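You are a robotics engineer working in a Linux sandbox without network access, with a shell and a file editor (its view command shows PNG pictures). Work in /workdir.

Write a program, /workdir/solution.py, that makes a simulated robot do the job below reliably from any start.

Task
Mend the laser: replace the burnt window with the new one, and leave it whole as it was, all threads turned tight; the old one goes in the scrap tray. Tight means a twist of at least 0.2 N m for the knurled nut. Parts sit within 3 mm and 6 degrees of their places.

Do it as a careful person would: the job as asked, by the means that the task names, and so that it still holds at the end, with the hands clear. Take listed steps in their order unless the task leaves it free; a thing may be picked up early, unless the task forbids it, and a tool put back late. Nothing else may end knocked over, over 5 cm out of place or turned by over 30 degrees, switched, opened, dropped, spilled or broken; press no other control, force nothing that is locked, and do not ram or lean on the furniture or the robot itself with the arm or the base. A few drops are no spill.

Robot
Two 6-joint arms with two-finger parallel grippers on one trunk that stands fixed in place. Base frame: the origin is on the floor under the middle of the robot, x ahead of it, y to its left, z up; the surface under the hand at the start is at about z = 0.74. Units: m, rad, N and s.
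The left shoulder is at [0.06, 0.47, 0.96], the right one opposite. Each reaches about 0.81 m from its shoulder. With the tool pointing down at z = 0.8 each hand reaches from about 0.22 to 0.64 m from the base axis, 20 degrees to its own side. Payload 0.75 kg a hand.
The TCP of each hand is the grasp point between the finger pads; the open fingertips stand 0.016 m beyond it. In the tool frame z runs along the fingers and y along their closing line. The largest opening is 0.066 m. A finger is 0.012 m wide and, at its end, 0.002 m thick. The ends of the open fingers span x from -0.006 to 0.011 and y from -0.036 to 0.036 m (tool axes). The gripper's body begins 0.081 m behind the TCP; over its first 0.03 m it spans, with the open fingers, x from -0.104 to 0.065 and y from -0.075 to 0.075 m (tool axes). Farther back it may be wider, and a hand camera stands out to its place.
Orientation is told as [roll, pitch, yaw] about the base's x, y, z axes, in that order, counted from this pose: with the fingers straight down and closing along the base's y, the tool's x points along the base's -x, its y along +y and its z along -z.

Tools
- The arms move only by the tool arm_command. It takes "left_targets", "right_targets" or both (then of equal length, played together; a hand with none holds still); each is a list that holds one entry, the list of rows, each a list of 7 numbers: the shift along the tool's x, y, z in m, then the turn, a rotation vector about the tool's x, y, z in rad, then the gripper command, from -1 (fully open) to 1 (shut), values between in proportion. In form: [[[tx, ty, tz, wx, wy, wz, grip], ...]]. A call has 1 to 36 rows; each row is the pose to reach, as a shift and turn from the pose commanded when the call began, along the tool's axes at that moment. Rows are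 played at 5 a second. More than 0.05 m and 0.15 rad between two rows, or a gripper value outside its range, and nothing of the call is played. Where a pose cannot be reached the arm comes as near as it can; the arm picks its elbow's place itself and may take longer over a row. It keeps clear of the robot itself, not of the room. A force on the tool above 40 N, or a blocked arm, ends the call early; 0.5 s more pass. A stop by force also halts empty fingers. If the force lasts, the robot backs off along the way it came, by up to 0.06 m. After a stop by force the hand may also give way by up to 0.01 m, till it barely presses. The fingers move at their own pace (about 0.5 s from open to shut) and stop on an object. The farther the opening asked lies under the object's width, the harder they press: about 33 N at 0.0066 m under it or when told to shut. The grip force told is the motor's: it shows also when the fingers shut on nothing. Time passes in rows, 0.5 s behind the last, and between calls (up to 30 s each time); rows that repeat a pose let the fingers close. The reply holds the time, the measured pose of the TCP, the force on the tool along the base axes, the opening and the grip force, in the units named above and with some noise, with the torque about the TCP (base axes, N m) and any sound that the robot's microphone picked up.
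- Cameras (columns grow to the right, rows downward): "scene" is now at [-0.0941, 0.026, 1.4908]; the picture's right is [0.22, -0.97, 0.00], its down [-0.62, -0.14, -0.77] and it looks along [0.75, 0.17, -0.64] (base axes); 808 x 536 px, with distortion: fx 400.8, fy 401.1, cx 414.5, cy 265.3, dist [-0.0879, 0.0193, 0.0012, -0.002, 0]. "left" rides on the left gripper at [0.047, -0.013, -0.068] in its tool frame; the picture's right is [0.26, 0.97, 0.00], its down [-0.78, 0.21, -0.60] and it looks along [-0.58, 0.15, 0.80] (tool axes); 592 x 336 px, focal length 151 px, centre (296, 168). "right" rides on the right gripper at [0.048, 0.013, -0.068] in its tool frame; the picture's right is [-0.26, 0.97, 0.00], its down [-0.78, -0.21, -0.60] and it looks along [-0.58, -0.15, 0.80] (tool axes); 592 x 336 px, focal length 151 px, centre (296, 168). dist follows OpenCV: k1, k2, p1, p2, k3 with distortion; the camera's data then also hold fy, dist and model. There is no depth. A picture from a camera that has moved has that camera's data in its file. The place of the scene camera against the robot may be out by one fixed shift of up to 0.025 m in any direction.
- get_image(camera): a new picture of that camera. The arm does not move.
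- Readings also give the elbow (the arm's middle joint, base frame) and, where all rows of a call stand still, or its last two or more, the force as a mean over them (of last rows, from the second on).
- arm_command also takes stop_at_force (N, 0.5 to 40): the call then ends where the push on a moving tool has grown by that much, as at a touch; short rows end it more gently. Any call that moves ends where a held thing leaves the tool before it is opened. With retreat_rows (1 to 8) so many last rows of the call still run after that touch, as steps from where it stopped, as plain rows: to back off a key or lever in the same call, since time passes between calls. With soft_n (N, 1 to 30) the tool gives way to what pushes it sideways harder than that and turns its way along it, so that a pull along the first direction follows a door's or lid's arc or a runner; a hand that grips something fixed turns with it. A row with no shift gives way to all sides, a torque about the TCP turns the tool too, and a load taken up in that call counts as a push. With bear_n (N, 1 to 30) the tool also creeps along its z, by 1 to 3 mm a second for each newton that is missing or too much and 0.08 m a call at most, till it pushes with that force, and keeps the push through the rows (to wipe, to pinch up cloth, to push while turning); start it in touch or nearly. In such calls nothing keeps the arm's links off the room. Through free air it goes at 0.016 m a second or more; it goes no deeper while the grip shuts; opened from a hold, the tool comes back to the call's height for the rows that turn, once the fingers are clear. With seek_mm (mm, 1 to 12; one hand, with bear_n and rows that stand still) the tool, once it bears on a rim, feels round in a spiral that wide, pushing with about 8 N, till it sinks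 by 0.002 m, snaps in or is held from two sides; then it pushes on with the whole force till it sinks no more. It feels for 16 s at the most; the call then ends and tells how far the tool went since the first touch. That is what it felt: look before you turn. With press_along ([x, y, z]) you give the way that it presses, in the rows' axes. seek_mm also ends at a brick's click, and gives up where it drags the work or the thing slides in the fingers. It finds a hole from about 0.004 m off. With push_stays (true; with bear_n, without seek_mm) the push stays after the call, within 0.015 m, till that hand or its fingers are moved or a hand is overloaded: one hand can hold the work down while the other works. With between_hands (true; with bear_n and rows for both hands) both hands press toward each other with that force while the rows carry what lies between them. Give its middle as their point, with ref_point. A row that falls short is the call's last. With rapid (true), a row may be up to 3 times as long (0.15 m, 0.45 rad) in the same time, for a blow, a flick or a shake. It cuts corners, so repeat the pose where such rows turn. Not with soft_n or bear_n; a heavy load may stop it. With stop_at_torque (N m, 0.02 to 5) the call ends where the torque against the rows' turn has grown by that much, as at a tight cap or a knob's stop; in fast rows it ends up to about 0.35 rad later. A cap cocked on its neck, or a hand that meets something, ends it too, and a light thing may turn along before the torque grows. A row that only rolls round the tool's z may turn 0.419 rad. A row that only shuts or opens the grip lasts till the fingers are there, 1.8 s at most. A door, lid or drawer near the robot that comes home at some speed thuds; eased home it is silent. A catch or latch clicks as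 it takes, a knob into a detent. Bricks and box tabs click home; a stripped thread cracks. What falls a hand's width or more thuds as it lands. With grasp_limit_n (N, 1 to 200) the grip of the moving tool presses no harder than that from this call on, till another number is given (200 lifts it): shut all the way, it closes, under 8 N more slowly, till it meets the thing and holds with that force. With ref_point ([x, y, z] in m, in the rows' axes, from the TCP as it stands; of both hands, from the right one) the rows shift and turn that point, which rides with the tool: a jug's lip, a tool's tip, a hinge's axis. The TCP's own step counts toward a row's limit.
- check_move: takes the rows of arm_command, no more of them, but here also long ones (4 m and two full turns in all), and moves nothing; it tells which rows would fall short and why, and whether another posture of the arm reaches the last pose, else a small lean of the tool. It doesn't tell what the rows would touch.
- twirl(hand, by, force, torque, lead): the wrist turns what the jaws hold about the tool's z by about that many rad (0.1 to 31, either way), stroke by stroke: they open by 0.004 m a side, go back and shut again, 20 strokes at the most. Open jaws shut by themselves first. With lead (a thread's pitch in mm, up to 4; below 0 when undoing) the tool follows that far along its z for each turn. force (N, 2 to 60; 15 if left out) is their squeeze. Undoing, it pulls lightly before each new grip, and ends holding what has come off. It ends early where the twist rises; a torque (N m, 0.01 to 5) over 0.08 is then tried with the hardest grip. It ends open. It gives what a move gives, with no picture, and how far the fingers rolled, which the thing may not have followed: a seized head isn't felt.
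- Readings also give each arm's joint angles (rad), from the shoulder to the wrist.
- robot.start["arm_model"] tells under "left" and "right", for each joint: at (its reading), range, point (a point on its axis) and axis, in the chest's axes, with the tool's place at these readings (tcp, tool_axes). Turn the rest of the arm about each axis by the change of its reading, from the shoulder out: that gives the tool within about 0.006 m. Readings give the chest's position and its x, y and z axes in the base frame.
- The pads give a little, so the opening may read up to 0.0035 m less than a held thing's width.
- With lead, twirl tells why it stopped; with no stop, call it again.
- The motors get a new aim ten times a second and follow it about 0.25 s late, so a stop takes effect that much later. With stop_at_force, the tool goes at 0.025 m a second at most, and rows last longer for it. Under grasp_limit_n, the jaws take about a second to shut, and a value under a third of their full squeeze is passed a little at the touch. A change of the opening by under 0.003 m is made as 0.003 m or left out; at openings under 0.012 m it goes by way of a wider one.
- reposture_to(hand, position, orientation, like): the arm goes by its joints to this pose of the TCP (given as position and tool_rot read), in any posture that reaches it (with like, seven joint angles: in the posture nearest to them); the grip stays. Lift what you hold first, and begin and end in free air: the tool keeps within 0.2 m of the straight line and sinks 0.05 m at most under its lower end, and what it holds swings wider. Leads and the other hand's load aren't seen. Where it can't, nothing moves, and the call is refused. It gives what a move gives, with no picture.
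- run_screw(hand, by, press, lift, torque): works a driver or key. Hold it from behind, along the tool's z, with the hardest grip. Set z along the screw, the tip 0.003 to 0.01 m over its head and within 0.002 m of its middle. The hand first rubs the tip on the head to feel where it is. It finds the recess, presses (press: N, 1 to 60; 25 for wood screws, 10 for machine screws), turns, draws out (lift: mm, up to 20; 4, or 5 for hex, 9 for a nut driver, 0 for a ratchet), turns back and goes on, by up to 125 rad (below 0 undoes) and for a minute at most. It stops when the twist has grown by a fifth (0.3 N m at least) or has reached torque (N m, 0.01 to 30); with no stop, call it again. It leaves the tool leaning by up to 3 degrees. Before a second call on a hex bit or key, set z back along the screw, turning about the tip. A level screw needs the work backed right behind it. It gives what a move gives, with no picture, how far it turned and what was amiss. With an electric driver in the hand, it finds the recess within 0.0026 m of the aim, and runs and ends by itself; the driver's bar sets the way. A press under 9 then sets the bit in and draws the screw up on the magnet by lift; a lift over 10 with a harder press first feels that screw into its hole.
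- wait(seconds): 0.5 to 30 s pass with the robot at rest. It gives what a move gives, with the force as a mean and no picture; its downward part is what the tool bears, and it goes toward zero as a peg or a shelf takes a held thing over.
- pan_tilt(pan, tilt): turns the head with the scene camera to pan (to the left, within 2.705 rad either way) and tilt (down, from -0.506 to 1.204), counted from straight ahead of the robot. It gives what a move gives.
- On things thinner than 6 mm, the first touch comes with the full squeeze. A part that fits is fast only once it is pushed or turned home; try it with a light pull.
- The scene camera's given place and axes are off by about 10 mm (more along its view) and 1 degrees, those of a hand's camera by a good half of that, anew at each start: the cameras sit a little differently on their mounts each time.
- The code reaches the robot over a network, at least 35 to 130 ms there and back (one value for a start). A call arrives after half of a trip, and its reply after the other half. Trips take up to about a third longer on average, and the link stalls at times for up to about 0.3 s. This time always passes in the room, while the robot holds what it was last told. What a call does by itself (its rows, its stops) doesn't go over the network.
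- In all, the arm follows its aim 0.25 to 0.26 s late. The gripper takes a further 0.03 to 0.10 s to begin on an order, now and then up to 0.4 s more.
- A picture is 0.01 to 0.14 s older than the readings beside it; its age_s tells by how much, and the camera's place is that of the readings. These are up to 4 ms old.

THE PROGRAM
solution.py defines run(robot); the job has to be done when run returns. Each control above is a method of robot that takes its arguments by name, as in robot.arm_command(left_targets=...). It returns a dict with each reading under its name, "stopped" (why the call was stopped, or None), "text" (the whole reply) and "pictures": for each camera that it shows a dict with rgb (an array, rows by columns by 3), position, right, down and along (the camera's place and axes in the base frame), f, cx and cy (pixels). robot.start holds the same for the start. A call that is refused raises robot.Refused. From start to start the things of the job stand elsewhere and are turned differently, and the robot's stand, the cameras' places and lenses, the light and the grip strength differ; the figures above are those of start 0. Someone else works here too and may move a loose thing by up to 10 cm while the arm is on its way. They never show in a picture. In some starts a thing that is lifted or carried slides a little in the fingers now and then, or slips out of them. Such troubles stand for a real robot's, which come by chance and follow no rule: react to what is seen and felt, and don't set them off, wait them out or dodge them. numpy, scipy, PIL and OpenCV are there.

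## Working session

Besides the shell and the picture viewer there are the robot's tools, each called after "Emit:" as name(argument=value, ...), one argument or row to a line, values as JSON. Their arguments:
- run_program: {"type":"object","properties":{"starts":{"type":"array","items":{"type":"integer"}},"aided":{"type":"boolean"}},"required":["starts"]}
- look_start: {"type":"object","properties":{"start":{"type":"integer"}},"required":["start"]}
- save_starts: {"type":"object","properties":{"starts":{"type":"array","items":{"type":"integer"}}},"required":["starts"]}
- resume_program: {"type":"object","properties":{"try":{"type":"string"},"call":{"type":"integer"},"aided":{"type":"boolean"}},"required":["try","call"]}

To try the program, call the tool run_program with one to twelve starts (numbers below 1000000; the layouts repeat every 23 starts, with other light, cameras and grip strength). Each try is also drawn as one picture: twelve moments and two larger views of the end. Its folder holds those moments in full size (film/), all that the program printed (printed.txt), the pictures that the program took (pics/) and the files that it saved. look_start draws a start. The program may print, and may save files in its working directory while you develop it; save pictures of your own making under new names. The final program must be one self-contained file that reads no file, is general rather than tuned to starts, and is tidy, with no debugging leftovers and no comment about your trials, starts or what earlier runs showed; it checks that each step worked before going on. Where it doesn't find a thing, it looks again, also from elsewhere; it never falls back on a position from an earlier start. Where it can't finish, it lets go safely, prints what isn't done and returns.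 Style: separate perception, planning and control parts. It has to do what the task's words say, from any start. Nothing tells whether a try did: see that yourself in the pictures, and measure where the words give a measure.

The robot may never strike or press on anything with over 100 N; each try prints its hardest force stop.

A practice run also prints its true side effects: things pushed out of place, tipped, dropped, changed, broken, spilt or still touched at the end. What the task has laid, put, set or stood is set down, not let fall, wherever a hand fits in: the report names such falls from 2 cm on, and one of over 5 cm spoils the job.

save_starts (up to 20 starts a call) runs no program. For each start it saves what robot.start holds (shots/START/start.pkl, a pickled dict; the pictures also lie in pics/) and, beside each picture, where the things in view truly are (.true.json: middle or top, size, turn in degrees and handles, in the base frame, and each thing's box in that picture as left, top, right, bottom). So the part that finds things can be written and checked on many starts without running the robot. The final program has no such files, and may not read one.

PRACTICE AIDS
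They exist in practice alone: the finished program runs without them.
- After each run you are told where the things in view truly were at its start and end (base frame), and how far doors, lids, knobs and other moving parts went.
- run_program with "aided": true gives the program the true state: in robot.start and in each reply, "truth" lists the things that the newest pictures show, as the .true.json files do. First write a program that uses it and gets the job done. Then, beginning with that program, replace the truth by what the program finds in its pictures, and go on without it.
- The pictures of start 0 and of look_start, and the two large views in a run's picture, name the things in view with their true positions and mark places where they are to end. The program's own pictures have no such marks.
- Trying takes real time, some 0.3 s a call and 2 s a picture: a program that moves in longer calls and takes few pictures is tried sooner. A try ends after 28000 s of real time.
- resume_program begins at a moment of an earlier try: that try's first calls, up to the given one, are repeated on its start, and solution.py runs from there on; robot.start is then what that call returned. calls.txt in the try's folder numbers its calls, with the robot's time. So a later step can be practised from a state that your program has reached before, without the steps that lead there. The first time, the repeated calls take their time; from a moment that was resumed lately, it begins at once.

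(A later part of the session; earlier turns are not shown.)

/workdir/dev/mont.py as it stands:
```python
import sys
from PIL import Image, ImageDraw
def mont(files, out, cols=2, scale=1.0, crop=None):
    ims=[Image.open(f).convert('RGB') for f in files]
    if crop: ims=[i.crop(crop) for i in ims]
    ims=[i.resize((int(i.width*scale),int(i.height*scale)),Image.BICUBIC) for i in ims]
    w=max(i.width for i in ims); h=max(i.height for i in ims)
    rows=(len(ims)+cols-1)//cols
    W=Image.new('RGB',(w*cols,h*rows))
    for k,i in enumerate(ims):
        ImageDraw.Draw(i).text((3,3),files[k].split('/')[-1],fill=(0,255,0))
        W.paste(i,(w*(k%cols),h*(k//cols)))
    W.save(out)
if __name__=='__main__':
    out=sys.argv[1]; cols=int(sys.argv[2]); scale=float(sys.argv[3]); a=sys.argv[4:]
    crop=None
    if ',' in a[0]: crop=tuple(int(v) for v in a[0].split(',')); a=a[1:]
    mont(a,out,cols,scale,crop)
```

View /workdir/pics/a.png

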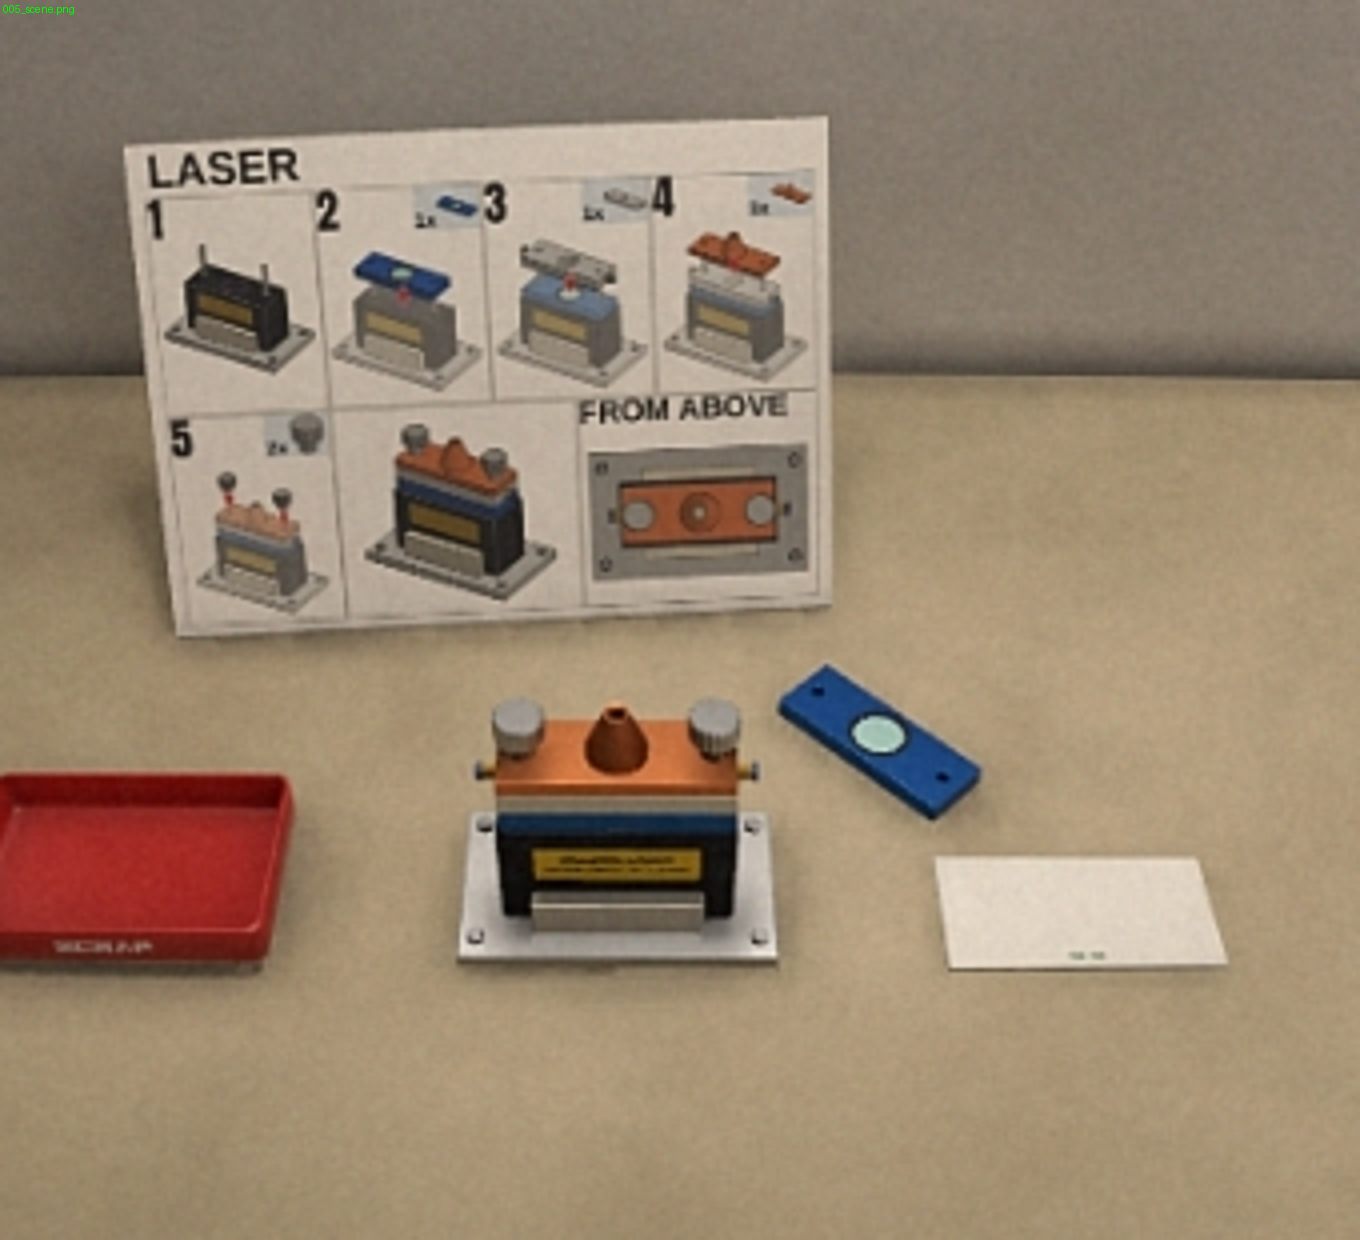

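View /workdir/pics/b.png

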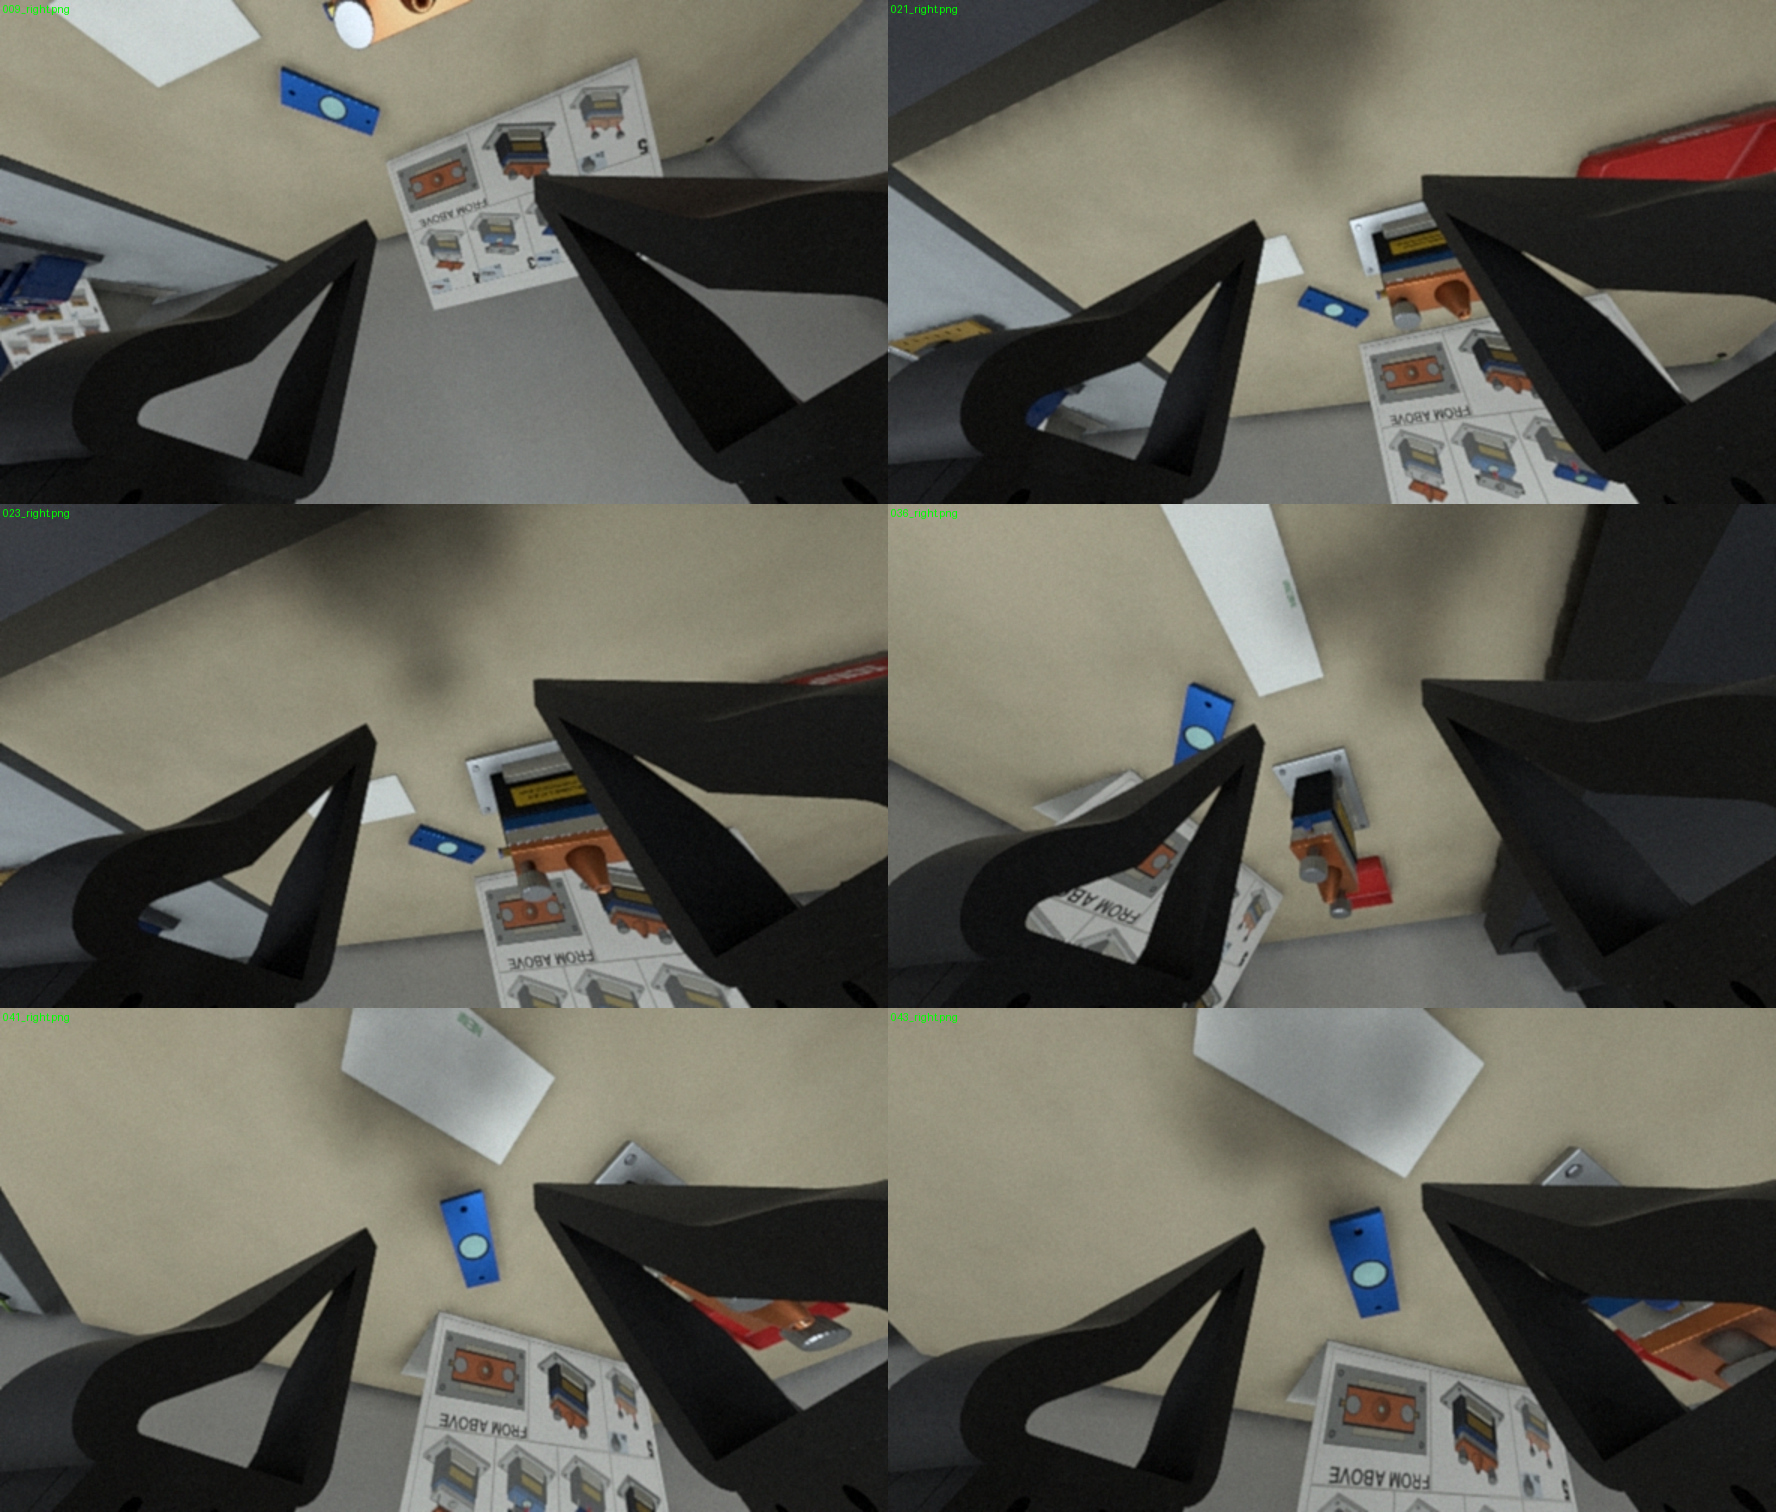

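View /workdir/runs/004_start0/film.png

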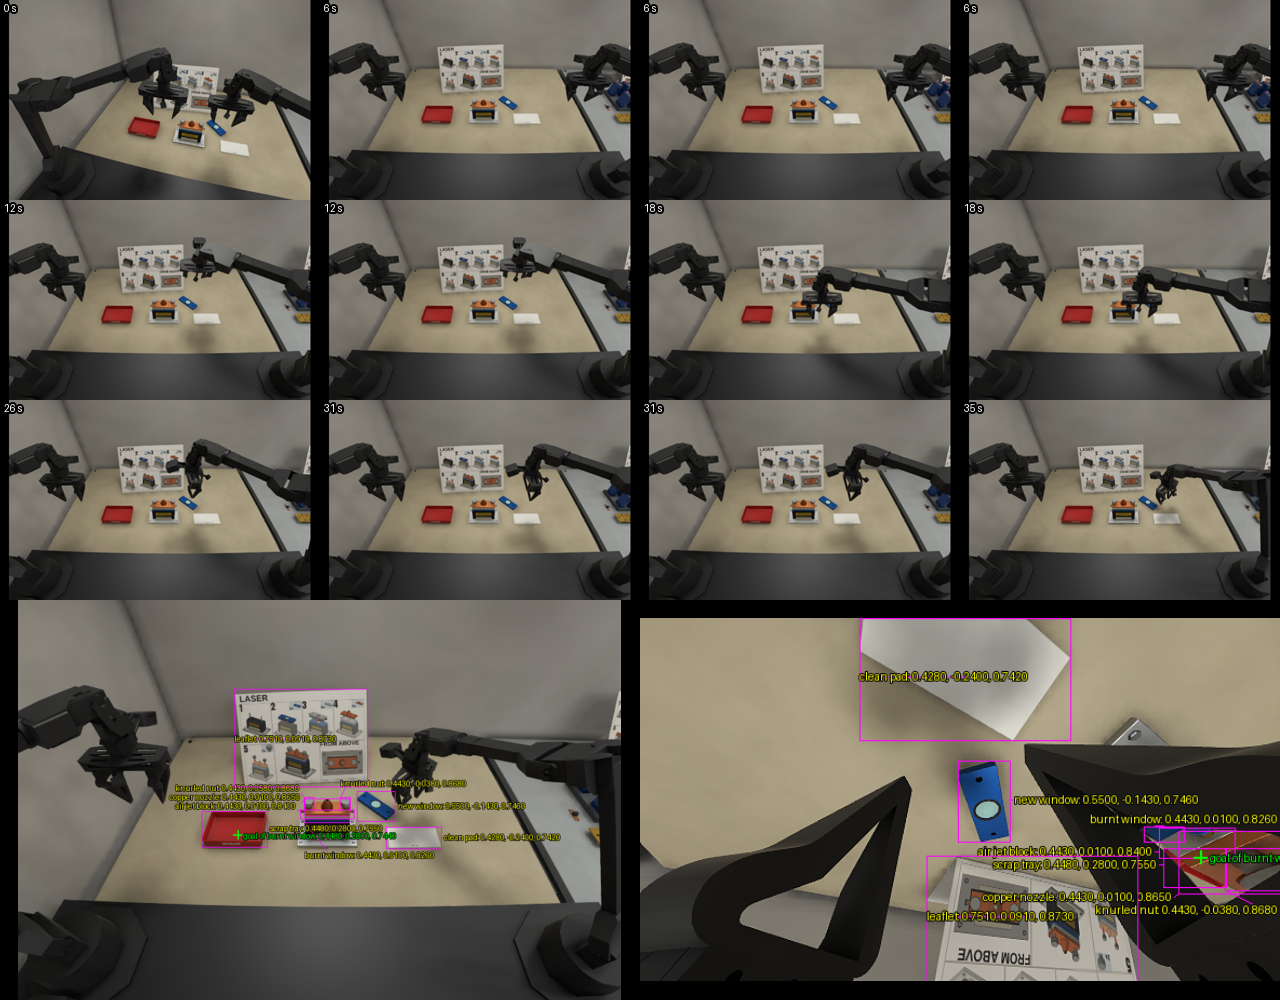

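```bash
cd /workdir; python3 -c "
import pickle,numpy as np
for s in range(0,23,3):
    d=pickle.load(open(f'shots/{s}/start.pkl','rb'))
    for h in ['left','right']:
        m=d['arm_model'][h]; P=np.array(m['point']); 
        print(s,h,P[1],np.linalg.norm(P[3]-P[1]).round(4),np.linalg.norm(P[5]-P[3]).round(4),np.linalg.norm(np.array(m['tcp'])-P[5]).round(4))
        p=d['pictures'][h]
        from scipy.spatial.transform import Rotation as Rot
        R=Rot.from_euler('xyz',d[h+'_tool_rot']).as_matrix()@np.diag([-1,1,-1])
        print('   cam',(R.T@(p['position']-d[h+'_position'])).round(4),(R.T@p['right']).round(3),(R.T@p['down']).round(3),(R.T@p['along']).round(3),p['f'],p['cx'],p['cy'],p['rgb'].shape, p.get('dist'))
"; python3 -c "
from PIL import Image; print(Image.open('/workdir/runs/004_start0/film/00_0s.png').size)"; pip list 2>/dev/null
```

```text
0 left [0.06 0.47 0.  ] 0.3059 0.2999 0.1997
   cam [ 0.0485 -0.0129 -0.0679] [ 0.257  0.966 -0.001] [-0.774  0.205 -0.599] [-0.578  0.155  0.801] 150.8 296.0 168.0 (336, 592, 3) None
0 right [ 0.06 -0.47  0.  ] 0.3059 0.3 0.1998
   cam [ 0.0465  0.0113 -0.068 ] [-0.256  0.967 -0.001] [-0.774 -0.206 -0.598] [-0.579 -0.152  0.801] 150.8 296.0 168.0 (336, 592, 3) None
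3 left [0.06 0.47 0.  ] 0.3059 0.3 0.1997
   cam [ 0.0476 -0.0113 -0.0677] [0.256 0.967 0.   ] [-0.776  0.205 -0.597] [-0.577  0.153  0.802] 150.8 296.0 168.0 (336, 592, 3) None
3 right [ 0.06 -0.47  0.  ] 0.3059 0.3 0.1997
   cam [ 0.049   0.0122 -0.0681] [-0.256  0.967  0.001] [-0.776 -0.205 -0.596] [-0.576 -0.154  0.803] 150.8 296.0 168.0 (336, 592, 3) None
6 left [0.06 0.47 0.  ] 0.3058 0.3 0.1997
   cam [ 0.047  -0.0133 -0.0678] [ 0.255  0.967 -0.001] [-0.775  0.204 -0.598] [-0.578  0.153  0.802] 150.8 296.0 168.0 (336, 592, 3) None
6 right [ 0.06 -0.47  0.  ] 0.3059 0.3 0.1997
   cam [ 0.0462  0.0131 -0.068 ] [-0.256  0.967 -0.003] [-0.776 -0.208 -0.596] [-0.577 -0.151  0.803] 150.8 296.0 168.0 (336, 592, 3) None
9 left [0.06 0.47 0.  ] 0.3059 0.3001 0.1998
   cam [ 0.0465 -0.0131 -0.0679] [0.256 0.967 0.001] [-0.776  0.206 -0.596] [-0.577  0.152  0.803] 150.8 296.0 168.0 (336, 592, 3) None
9 right [ 0.06 -0.47  0.  ] 0.3058 0.3 0.1997
   cam [ 0.0472  0.0142 -0.068 ] [-0.256  0.967 -0.   ] [-0.776 -0.206 -0.596] [-0.577 -0.152  0.803] 150.8 296.0 168.0 (336, 592, 3) None
12 left [0.06 0.47 0.  ] 0.3059 0.3 0.1998
   cam [ 0.0451 -0.0126 -0.0635] [ 0.258  0.966 -0.001] [-0.776  0.206 -0.597] [-0.576  0.155  0.803] 150.8 296.0 168.0 (336, 592, 3) None
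12 right [ 0.06 -0.47  0.  ] 0.3059 0.3 0.1997
   cam [ 0.0463  0.0121 -0.0676] [-0.254  0.967 -0.001] [-0.776 -0.205 -0.596] [-0.577 -0.151  0.803] 150.8 296.0 168.0 (336, 592, 3) None
15 left [0.06 0.47 0.  ] 0.3059 0.3 0.1997
   cam [ 0.0472 -0.0112 -0.0677] [ 0.256  0.967 -0.001] [-0.776  0.205 -0.597] [-0.576  0.154  0.803] 150.8 296.0 168.0 (336, 592, 3) None
15 right [ 0.06 -0.47  0.  ] 0.3059 0.3 0.1997
   cam [ 0.0491  0.0129 -0.0681] [-0.256  0.967  0.   ] [-0.777 -0.205 -0.596] [-0.576 -0.152  0.803] 150.8 296.0 168.0 (336, 592, 3) None
18 left [0.06 0.47 0.  ] 0.3058 0.3 0.1998
   cam [ 0.0472 -0.0121 -0.0679] [0.257 0.967 0.001] [-0.776  0.207 -0.596] [-0.576  0.152  0.803] 150.8 296.0 168.0 (336, 592, 3) None
18 right [ 0.06 -0.47  0.  ] 0.3058 0.3 0.1997
   cam [ 0.0486  0.0136 -0.0677] [-0.255  0.967  0.001] [-0.776 -0.204 -0.597] [-0.577 -0.153  0.803] 150.8 296.0 168.0 (336, 592, 3) None
21 left [0.06 0.47 0.  ] 0.3059 0.3 0.1997
   cam [ 0.0481 -0.0135 -0.0679] [ 0.257  0.966 -0.002] [-0.776  0.205 -0.597] [-0.576  0.155  0.802] 150.8 296.0 168.0 (336, 592, 3) None
21 right [ 0.06 -0.47  0.  ] 0.3059 0.3 0.1997
   cam [ 0.0462  0.0122 -0.0678] [-0.256  0.967 -0.002] [-0.776 -0.206 -0.596] [-0.577 -0.151  0.803] 150.8 296.0 168.0 (336, 592, 3) None
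(640, 400)
```

```bash
cd /workdir; python3 - <<'EOF'
import pickle,numpy as np,cv2
out=[]
for h in ['left','right']:
    acc=np.zeros((336*3,592*3,3),np.uint8)
    for s in range(23):
        d=pickle.load(open(f'shots/{s}/start.pkl','rb'))
        im=cv2.resize(d['pictures'][h]['rgb'],None,fx=3,fy=3,interpolation=cv2.INTER_CUBIC)
        g=cv2.GaussianBlur(im.max(2),(0,0),2)
        m=(g<60).astype(np.uint8)
        cs,_=cv2.findContours(m,cv2.RETR_LIST,cv2.CHAIN_APPROX_NONE)
        cs=[c for c in cs if len(c)>500]
        col=tuple(int(v) for v in np.random.randint(80,255,3))
        cv2.drawContours(acc,cs,-1,col,1)
    out.append(acc[330:,300:1500])
cv2.imwrite('pics/a.png',np.vstack(out))
EOF
cat > dev/lib0.py <<'EOF'
import numpy as np, cv2, pickle
from scipy.spatial.transform import Rotation as Rot
R0 = np.diag([-1.0, 1.0, -1.0])
def rpy2R(rpy): return Rot.from_euler('xyz', rpy).as_matrix() @ R0
def R2rpy(R): return Rot.from_matrix(R @ R0.T).as_euler('xyz')
def down(yaw, pitch=0, roll=0): return rpy2R([roll, pitch, yaw])
def rv(w): return Rot.from_rotvec(w).as_matrix()
def lean(yaw, a):
    "yaw about z, then lean about the tool's closing axis (a>0: fingers point along the camera's view)"
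    return down(yaw) @ rv([0,-a,0])
SH={'left':np.array([0.06,0.47,0.96]),'right':np.array([0.06,-0.47,0.96])}
def reach(side,p,R): return np.linalg.norm(np.array(p)-0.1997*R[:,2]-SH[side])
LOG=[]
class Arm:
    def __init__(s, robot, side, cp=None, cR=None):
        s.robot, s.side = robot, side
        s.last = robot.start
        s.cp = np.array(robot.start[side+'_position']); s.cR = rpy2R(robot.start[side+'_tool_rot'])
        s.grip = -1.0
    @property
    def p(s): return np.array(s.last[s.side+'_position'])
    @property
    def R(s): return rpy2R(s.last[s.side+'_tool_rot'])
    def move(s, p, R=None, grip=None, step=0.03, rstep=0.14, hold=0, **kw):
        p = np.array(p, float); R = s.cR if R is None else R
        if reach(s.side,p,R)>0.604:
            print('UNREACHABLE',p,reach(s.side,p,R)); return None
        if grip is not None: s.grip = grip
        d = s.cR.T @ (p - s.cp); w = Rot.from_matrix(s.cR.T @ R).as_rotvec()
        n = max(1, int(np.ceil(max(np.linalg.norm(d)/step, np.linalg.norm(w)/rstep))))
        rows = [[*(d*k/n), *(w*k/n), s.grip] for k in range(1, n+1)]
        rows += [rows[-1]]*hold
        r = s.robot.arm_command(**{s.side+'_targets': [[[float(v) for v in x] for x in rows]]}, **kw)
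        s.last = r; s.cp, s.cR = p, R
        extra=[l for l in r['text'].split('\n') if not l.startswith(('time_s','left','right','chest','head'))]
        if extra: print('   TEXT',extra)
        return r
    def info(s, tag=''):
        r = s.last
        print(tag, 't', r['time_s'], 'p', s.p, 'err', np.round((s.p-s.cp)*1000,1), 'rerr', np.round(np.degrees(Rot.from_matrix(s.R@s.cR.T).as_rotvec()),2), 'F', r[s.side+'_wrist_force'], 'T', r[s.side+'_wrist_torque'], 'w', r[s.side+'_width'], 'gf', r[s.side+'_gripper_force'], 'q', r[s.side+'_joint angles'], r['stopped'])
    def snap(s, cam=None, tag=''):
        r=s.robot.get_image(camera=cam or s.side)
        LOG.append(dict(tag=tag,side=s.side,cam=cam or s.side,pic=r['pictures'][cam or s.side],read={k:v for k,v in s.last.items() if k not in('pictures','text')},truth=r.get('truth'),cp=s.cp,cR=s.cR))
        pickle.dump(LOG,open('log.pkl','wb'))
        return r
EOF
cat > dev/exp1.py <<'EOF'
def run(robot):
    L, Rr = Arm(robot,'left'), Arm(robot,'right')
    Rr.move([0.30,-0.36,1.05], down(0)); Rr.info('R')
    r = robot.pan_tilt(pan=0, tilt=0.85)
    h=np.pi/2
    for p,R in [([0.40,0.04,0.96],down(0)),([0.38,0.02,0.90],down(0)),([0.38,0.02,0.85],down(0)),([0.38,0.06,0.85],down(0)),([0.38,0.06,0.93],down(0)),([0.443,0.058,0.93],down(0)),([0.443,0.058,0.905],down(0)),([0.443,0.058,0.93],down(-h/2)),([0.443,0.058,0.93],down(-h)),([0.443,0.058,0.905],down(-h)),([0.443,0.11,0.905],down(-h)),([0.443,0.13,0.84],down(-h)),([0.443,0.13,0.93],down(-h)),([0.443,0.01,0.93],lean(-h,0.3)),([0.443,0.01,0.90],lean(-h,0.3)),([0.443,0.01,0.86],lean(-h,0.3)),([0.443,0.01,0.95],lean(-h,0.3))]:
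        if L.move(p,R,hold=1): L.info('L'); L.snap()
    L.snap('scene')
EOF
cat dev/lib0.py dev/exp1.py > solution.py
```

```text
(no output)
```

View /workdir/pics/a.png

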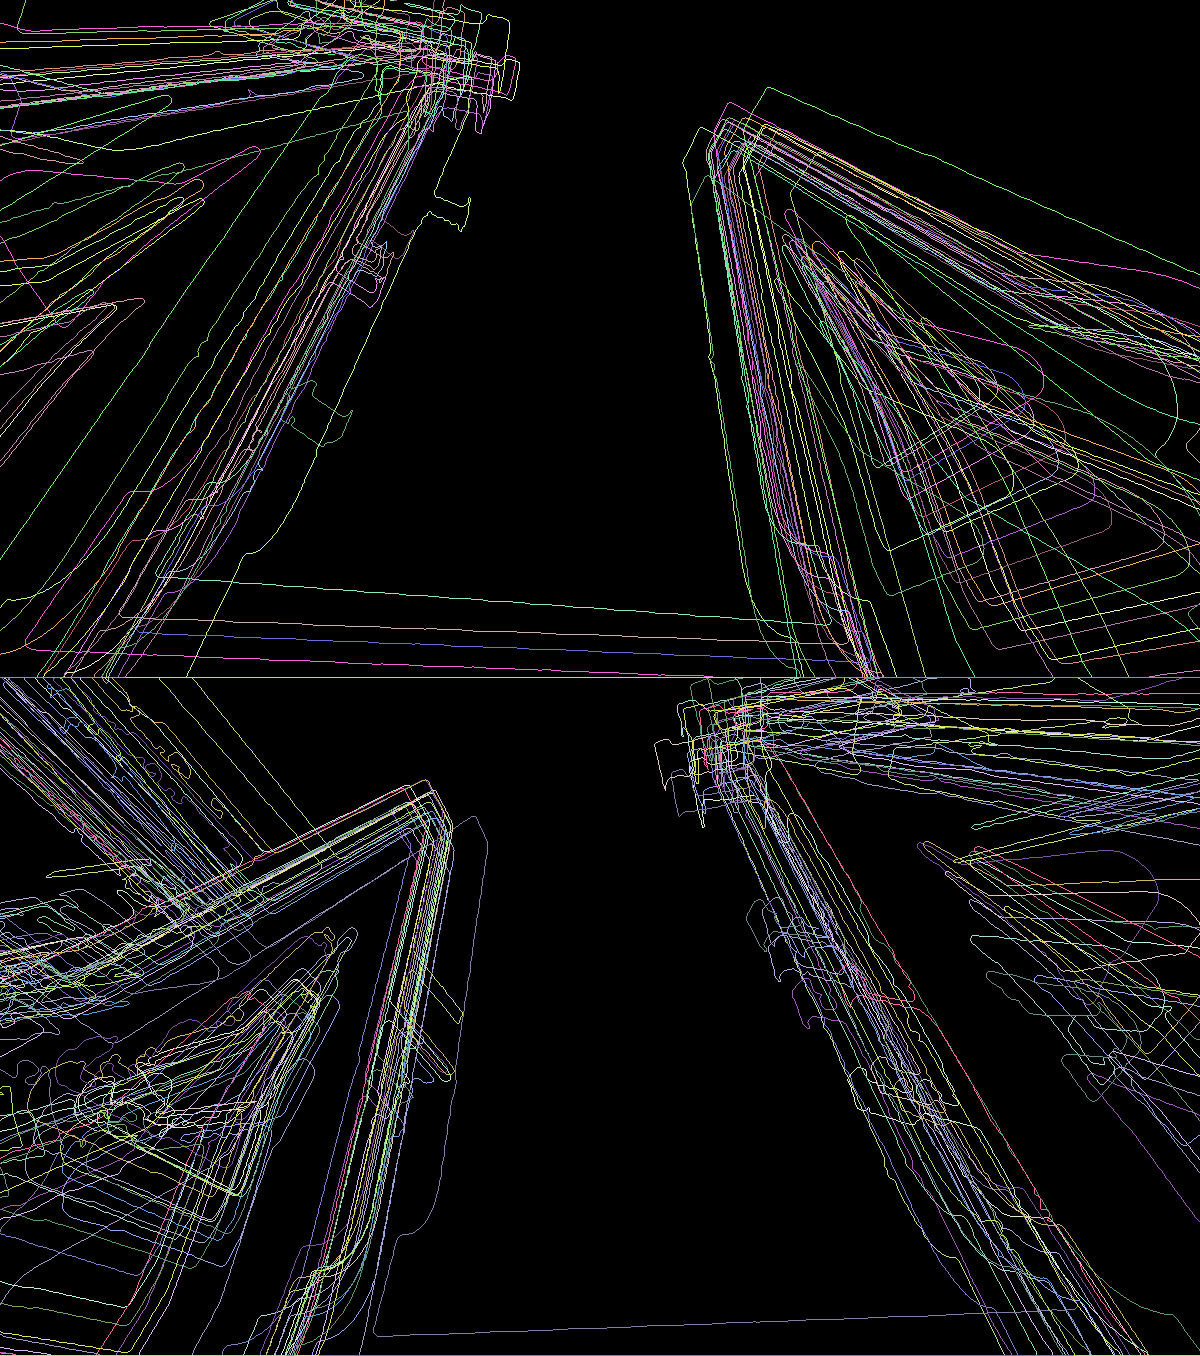

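Emit:
run_program(
  starts=[0],
  aided=true,
)

```text
start 0: the program ran to its end; ended at 31 s after 37 calls; force stops 0; side effects: none; picture: runs/005_start0/film.png
truly, at the start (base frame, m): new window middle [0.55, -0.143, 0.746], turned 44.0 degrees; air jet block middle [0.443, 0.01, 0.84], turned -90.0 degrees; copper nozzle middle [0.443, 0.01, 0.865], turned -90.0 degrees; knurled nut middle [0.443, 0.058, 0.868], turned -90.0 degrees; knurled nut middle [0.443, -0.038, 0.868], turned -90.0 degrees; burnt window middle [0.443, 0.01, 0.826], turned -90.0 degrees; scrap tray top [0.448, 0.28, 0.744], turned -90.0 degrees; clean pad middle [0.428, -0.24, 0.742], turned -90.0 degrees; scrap tray middle [0.448, 0.28, 0.755], turned -90.0 degrees
truly, at the end (base frame, m): new window middle [0.55, -0.143, 0.746], turned 44.0 degrees; air jet block middle [0.443, 0.01, 0.84], turned -90.0 degrees; copper nozzle middle [0.443, 0.01, 0.865], turned -90.0 degrees; knurled nut middle [0.443, 0.058, 0.868], turned -90.0 degrees; knurled nut middle [0.443, -0.038, 0.868], turned -90.0 degrees; burnt window middle [0.443, 0.01, 0.826], turned -90.0 degrees; scrap tray top [0.448, 0.28, 0.744], turned -90.0 degrees; clean pad middle [0.428, -0.24, 0.742], turned -90.0 degrees; scrap tray middle [0.448, 0.28, 0.755], turned -90.0 degrees; leaflet middle [0.751, 0.091, 0.873], turned -86.0 degrees
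3781 0.0627 0.9107] err [ -1.9   2.7 -19.3] rerr [ 1.61  1.32 -0.13] F [1.4, 0.0, -8.0] T [-0.16, -0.2, 0.0] w 0.0661 gf 0.0 q [0.908, 0.649, 0.0, 1.098, 0.002, 1.431, 0.904] None
L t 13.2 p [0.4401 0.0564 0.9337] err [-2.9 -1.6  3.7] rerr [-0.29 -0.17 -0.12] F [-18.3, 17.1, -4.4] T [-0.15, -0.24, 0.01] w 0.0661 gf 0.1 q [0.827, 0.826, 0.0, 0.7, 0.002, 1.609, 0.824] None
L t 14.4 p [0.4413 0.0557 0.912 ] err [-1.7 -2.3  7. ] rerr [-0.52 -0.29 -0.06] F [2.6, -2.7, 4.9] T [0.24, 0.14, 0.01] w 0.0661 gf 0.0 q [0.826, 0.827, 0.0, 0.77, 0.002, 1.536, 0.824] None
L t 16.5 p [0.4421 0.0575 0.9313] err [-0.9 -0.5  1.3] rerr [-0.28  0.12  0.08] F [-16.2, 17.2, -4.9] T [-0.15, -0.2, 0.04] w 0.0661 gf 0.0 q [0.822, 0.834, 0.0, 0.691, 0.005, 1.614, 0.037] None
L t 18.6 p [0.4426 0.0577 0.9341] err [-0.4 -0.3  4.1] rerr [-0.    0.23  0.39] F [-17.4, 19.6, -4.1] T [-0.16, -0.19, 0.02] w 0.0661 gf 0.0 q [0.822, 0.843, 0.0, 0.665, 0.002, 1.635, -0.744] None
L t 19.8 p [0.4429 0.0575 0.9062] err [-0.1 -0.5  1.2] rerr [0.11 0.29 0.28] F [5.7, -6.8, 3.8] T [0.21, 0.16, 0.03] w 0.0661 gf 0.0 q [0.822, 0.846, 0.0, 0.752, 0.002, 1.55, -0.744] None
L t 21.1 p [0.4396 0.1088 0.8885] err [ -3.4  -1.2 -16.5] rerr [1.2  1.49 0.06] F [15.8, -15.6, -0.8] T [0.16, 0.17, 0.02] w 0.0661 gf 0.0 q [0.759, 0.693, 0.0, 1.094, 0.002, 1.388, -0.81] None
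L t 22.7 p [0.4403 0.1289 0.8346] err [-2.7 -1.1 -5.4] rerr [ 0.29  0.52 -0.01] F [7.7, -8.0, 1.4] T [0.24, 0.17, 0.02] w 0.0661 gf 0.0 q [0.73, 0.691, 0.0, 1.286, 0.002, 1.175, -0.843] None
L t 24.5 p [0.4403 0.1296 0.9111] err [ -2.7  -0.4 -18.9] rerr [1.32 1.72 0.01] F [-0.2, 0.1, -6.4] T [-0.15, -0.25, 0.02] w 0.0661 gf 0.1 q [0.73, 0.623, 0.0, 1.143, 0.002, 1.412, -0.843] None
L t 26.5 p [0.4447 0.0107 0.9347] err [1.7 0.7 4.7] rerr [ 0.17 -0.11 -0.04] F [-16.4, 18.4, -2.8] T [-0.14, -0.23, 0.0] w 0.0661 gf 0.0 q [0.806, 0.794, 0.0, 0.784, 0.209, 1.351, -0.792] None
L t 27.8 p [0.4455 0.0093 0.9087] err [ 2.5 -0.7  8.7] rerr [-0.52 -0.27  0.19] F [2.9, -2.3, 5.4] T [0.23, 0.16, -0.03] w 0.0661 gf 0.0 q [0.806, 0.796, 0.0, 0.867, 0.218, 1.255, -0.808] None
L t 29.2 p [0.4449 0.0095 0.8666] err [ 1.9 -0.5  6.6] rerr [-0.4  -0.27  0.19] F [2.6, -3.6, 4.6] T [0.28, 0.13, -0.05] w 0.0661 gf 0.1 q [0.806, 0.827, 0.0, 0.953, 0.227, 1.143, -0.836] None
L t 30.7 p [0.4425 0.0112 0.9275] err [ -0.5   1.2 -22.5] rerr [ 1.37  1.65 -0.21] F [-0.1, 0.4, -6.5] T [-0.22, -0.15, 0.04] w 0.0661 gf 0.0 q [0.806, 0.824, 0.0, 0.749, 0.213, 1.391, -0.784] None
```

```bash
cd /workdir; cat runs/005_start0/printed.txt | cut -c1-200; ls runs/005_start0/pics/*left.png; python3 dev/mont.py pics/b.png 3 1.6 100,0,500,336 $(ls runs/005_start0/pics/*left.png | sed -n '2p;3p;4p;5p;7p;8p;11p;13p;17p')
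```

```text
R t 2.4 p [ 0.3041 -0.3573  1.0465] err [ 4.1  2.7 -3.5] rerr [ 0.29  0.17 -0.  ] F [9.7, 4.5, 2.6] T [0.1, -0.36, -0.06] w 0.0661 gf 0.1 q [0.429, -0.295, 0.0, 1.927, 0.005, 1.511, 0.428] None
L t 5.9 p [0.4011 0.0398 0.9634] err [ 1.1 -0.2  3.4] rerr [-0.29 -0.17 -0.  ] F [-15.7, 19.0, -6.6] T [-0.12, -0.25, 0.04] w 0.0661 gf 0.1 q [0.901, 0.754, 0.0, 0.733, 0.002, 1.649, 0.899] None
L t 7.4 p [0.383 0.019 0.907] err [ 3. -1.  7.] rerr [-0.57 -0.4  -0.29] F [1.8, -2.1, 5.3] T [0.23, 0.11, -0.02] w 0.0661 gf 0.0 q [0.949, 0.78, 0.0, 0.874, 0.002, 1.475, 0.942] None
L t 8.8 p [0.3822 0.0186 0.8569] err [ 2.2 -1.4  6.9] rerr [-0.69 -0.4  -0.29] F [1.3, -1.7, 5.4] T [0.24, 0.12, -0.01] w 0.0661 gf 0.1 q [0.951, 0.815, 0.0, 0.977, 0.002, 1.335, 0.944] None
L t 10.1 p [0.3783 0.0626 0.8351] err [ -1.7   2.6 -14.9] rerr [ 1.38  1.09 -0.13] F [12.6, -16.1, -4.6] T [0.24, 0.12, 0.03] w 0.0661 gf 0.1 q [0.908, 0.728, 0.0, 1.218, 0.002, 1.227, 0.904] None
L t 11.7 p [0.3781 0.0627 0.9107] err [ -1.9   2.7 -19.3] rerr [ 1.61  1.32 -0.13] F [1.4, 0.0, -8.0] T [-0.16, -0.2, 0.0] w 0.0661 gf 0.0 q [0.908, 0.649, 0.0, 1.098, 0.002, 1.431, 0.904] None
L t 13.2 p [0.4401 0.0564 0.9337] err [-2.9 -1.6  3.7] rerr [-0.29 -0.17 -0.12] F [-18.3, 17.1, -4.4] T [-0.15, -0.24, 0.01] w 0.0661 gf 0.1 q [0.827, 0.826, 0.0, 0.7, 0.002, 1.609, 0.824] None
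L t 14.4 p [0.4413 0.0557 0.912 ] err [-1.7 -2.3  7. ] rerr [-0.52 -0.29 -0.06] F [2.6, -2.7, 4.9] T [0.24, 0.14, 0.01] w 0.0661 gf 0.0 q [0.826, 0.827, 0.0, 0.77, 0.002, 1.536, 0.824] None
L t 16.5 p [0.4421 0.0575 0.9313] err [-0.9 -0.5  1.3] rerr [-0.28  0.12  0.08] F [-16.2, 17.2, -4.9] T [-0.15, -0.2, 0.04] w 0.0661 gf 0.0 q [0.822, 0.834, 0.0, 0.691, 0.005, 1.614, 0.037] None
L t 18.6 p [0.4426 0.0577 0.9341] err [-0.4 -0.3  4.1] rerr [-0.    0.23  0.39] F [-17.4, 19.6, -4.1] T [-0.16, -0.19, 0.02] w 0.0661 gf 0.0 q [0.822, 0.843, 0.0, 0.665, 0.002, 1.635, -0.744] None
L t 19.8 p [0.4429 0.0575 0.9062] err [-0.1 -0.5  1.2] rerr [0.11 0.29 0.28] F [5.7, -6.8, 3.8] T [0.21, 0.16, 0.03] w 0.0661 gf 0.0 q [0.822, 0.846, 0.0, 0.752, 0.002, 1.55, -0.744] None
L t 21.1 p [0.4396 0.1088 0.8885] err [ -3.4  -1.2 -16.5] rerr [1.2  1.49 0.06] F [15.8, -15.6, -0.8] T [0.16, 0.17, 0.02] w 0.0661 gf 0.0 q [0.759, 0.693, 0.0, 1.094, 0.002, 1.388, -0.81] None
L t 22.7 p [0.4403 0.1289 0.8346] err [-2.7 -1.1 -5.4] rerr [ 0.29  0.52 -0.01] F [7.7, -8.0, 1.4] T [0.24, 0.17, 0.02] w 0.0661 gf 0.0 q [0.73, 0.691, 0.0, 1.286, 0.002, 1.175, -0.843] None
L t 24.5 p [0.4403 0.1296 0.9111] err [ -2.7  -0.4 -18.9] rerr [1.32 1.72 0.01] F [-0.2, 0.1, -6.4] T [-0.15, -0.25, 0.02] w 0.0661 gf 0.1 q [0.73, 0.623, 0.0, 1.143, 0.002, 1.412, -0.843] None
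L t 26.5 p [0.4447 0.0107 0.9347] err [1.7 0.7 4.7] rerr [ 0.17 -0.11 -0.04] F [-16.4, 18.4, -2.8] T [-0.14, -0.23, 0.0] w 0.0661 gf 0.0 q [0.806, 0.794, 0.0, 0.784, 0.209, 1.351, -0.792] None
L t 27.8 p [0.4455 0.0093 0.9087] err [ 2.5 -0.7  8.7] rerr [-0.52 -0.27  0.19] F [2.9, -2.3, 5.4] T [0.23, 0.16, -0.03] w 0.0661 gf 0.0 q [0.806, 0.796, 0.0, 0.867, 0.218, 1.255, -0.808] None
L t 29.2 p [0.4449 0.0095 0.8666] err [ 1.9 -0.5  6.6] rerr [-0.4  -0.27  0.19] F [2.6, -3.6, 4.6] T [0.28, 0.13, -0.05] w 0.0661 gf 0.1 q [0.806, 0.827, 0.0, 0.953, 0.227, 1.143, -0.836] None
L t 30.7 p [0.4425 0.0112 0.9275] err [ -0.5   1.2 -22.5] rerr [ 1.37  1.65 -0.21] F [-0.1, 0.4, -6.5] T [-0.22, -0.15, 0.04] w 0.0661 gf 0.0 q [0.806, 0.824, 0.0, 0.749, 0.213, 1.391, -0.784] None
runs/005_start0/pics/000_left.png
runs/005_start0/pics/005_left.png
runs/005_start0/pics/007_left.png
runs/005_start0/pics/009_left.png
runs/005_start0/pics/011_left.png
runs/005_start0/pics/014_left.png
runs/005_start0/pics/016_left.png
runs/005_start0/pics/018_left.png
runs/005_start0/pics/020_left.png
runs/005_start0/pics/023_left.png
runs/005_start0/pics/025_left.png
runs/005_start0/pics/027_left.png
runs/005_start0/pics/029_left.png
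runs/005_start0/pics/032_left.png
runs/005_start0/pics/034_left.png
runs/005_start0/pics/036_left.png
runs/005_start0/pics/038_left.png
runs/005_start0/pics/041_left.png
```

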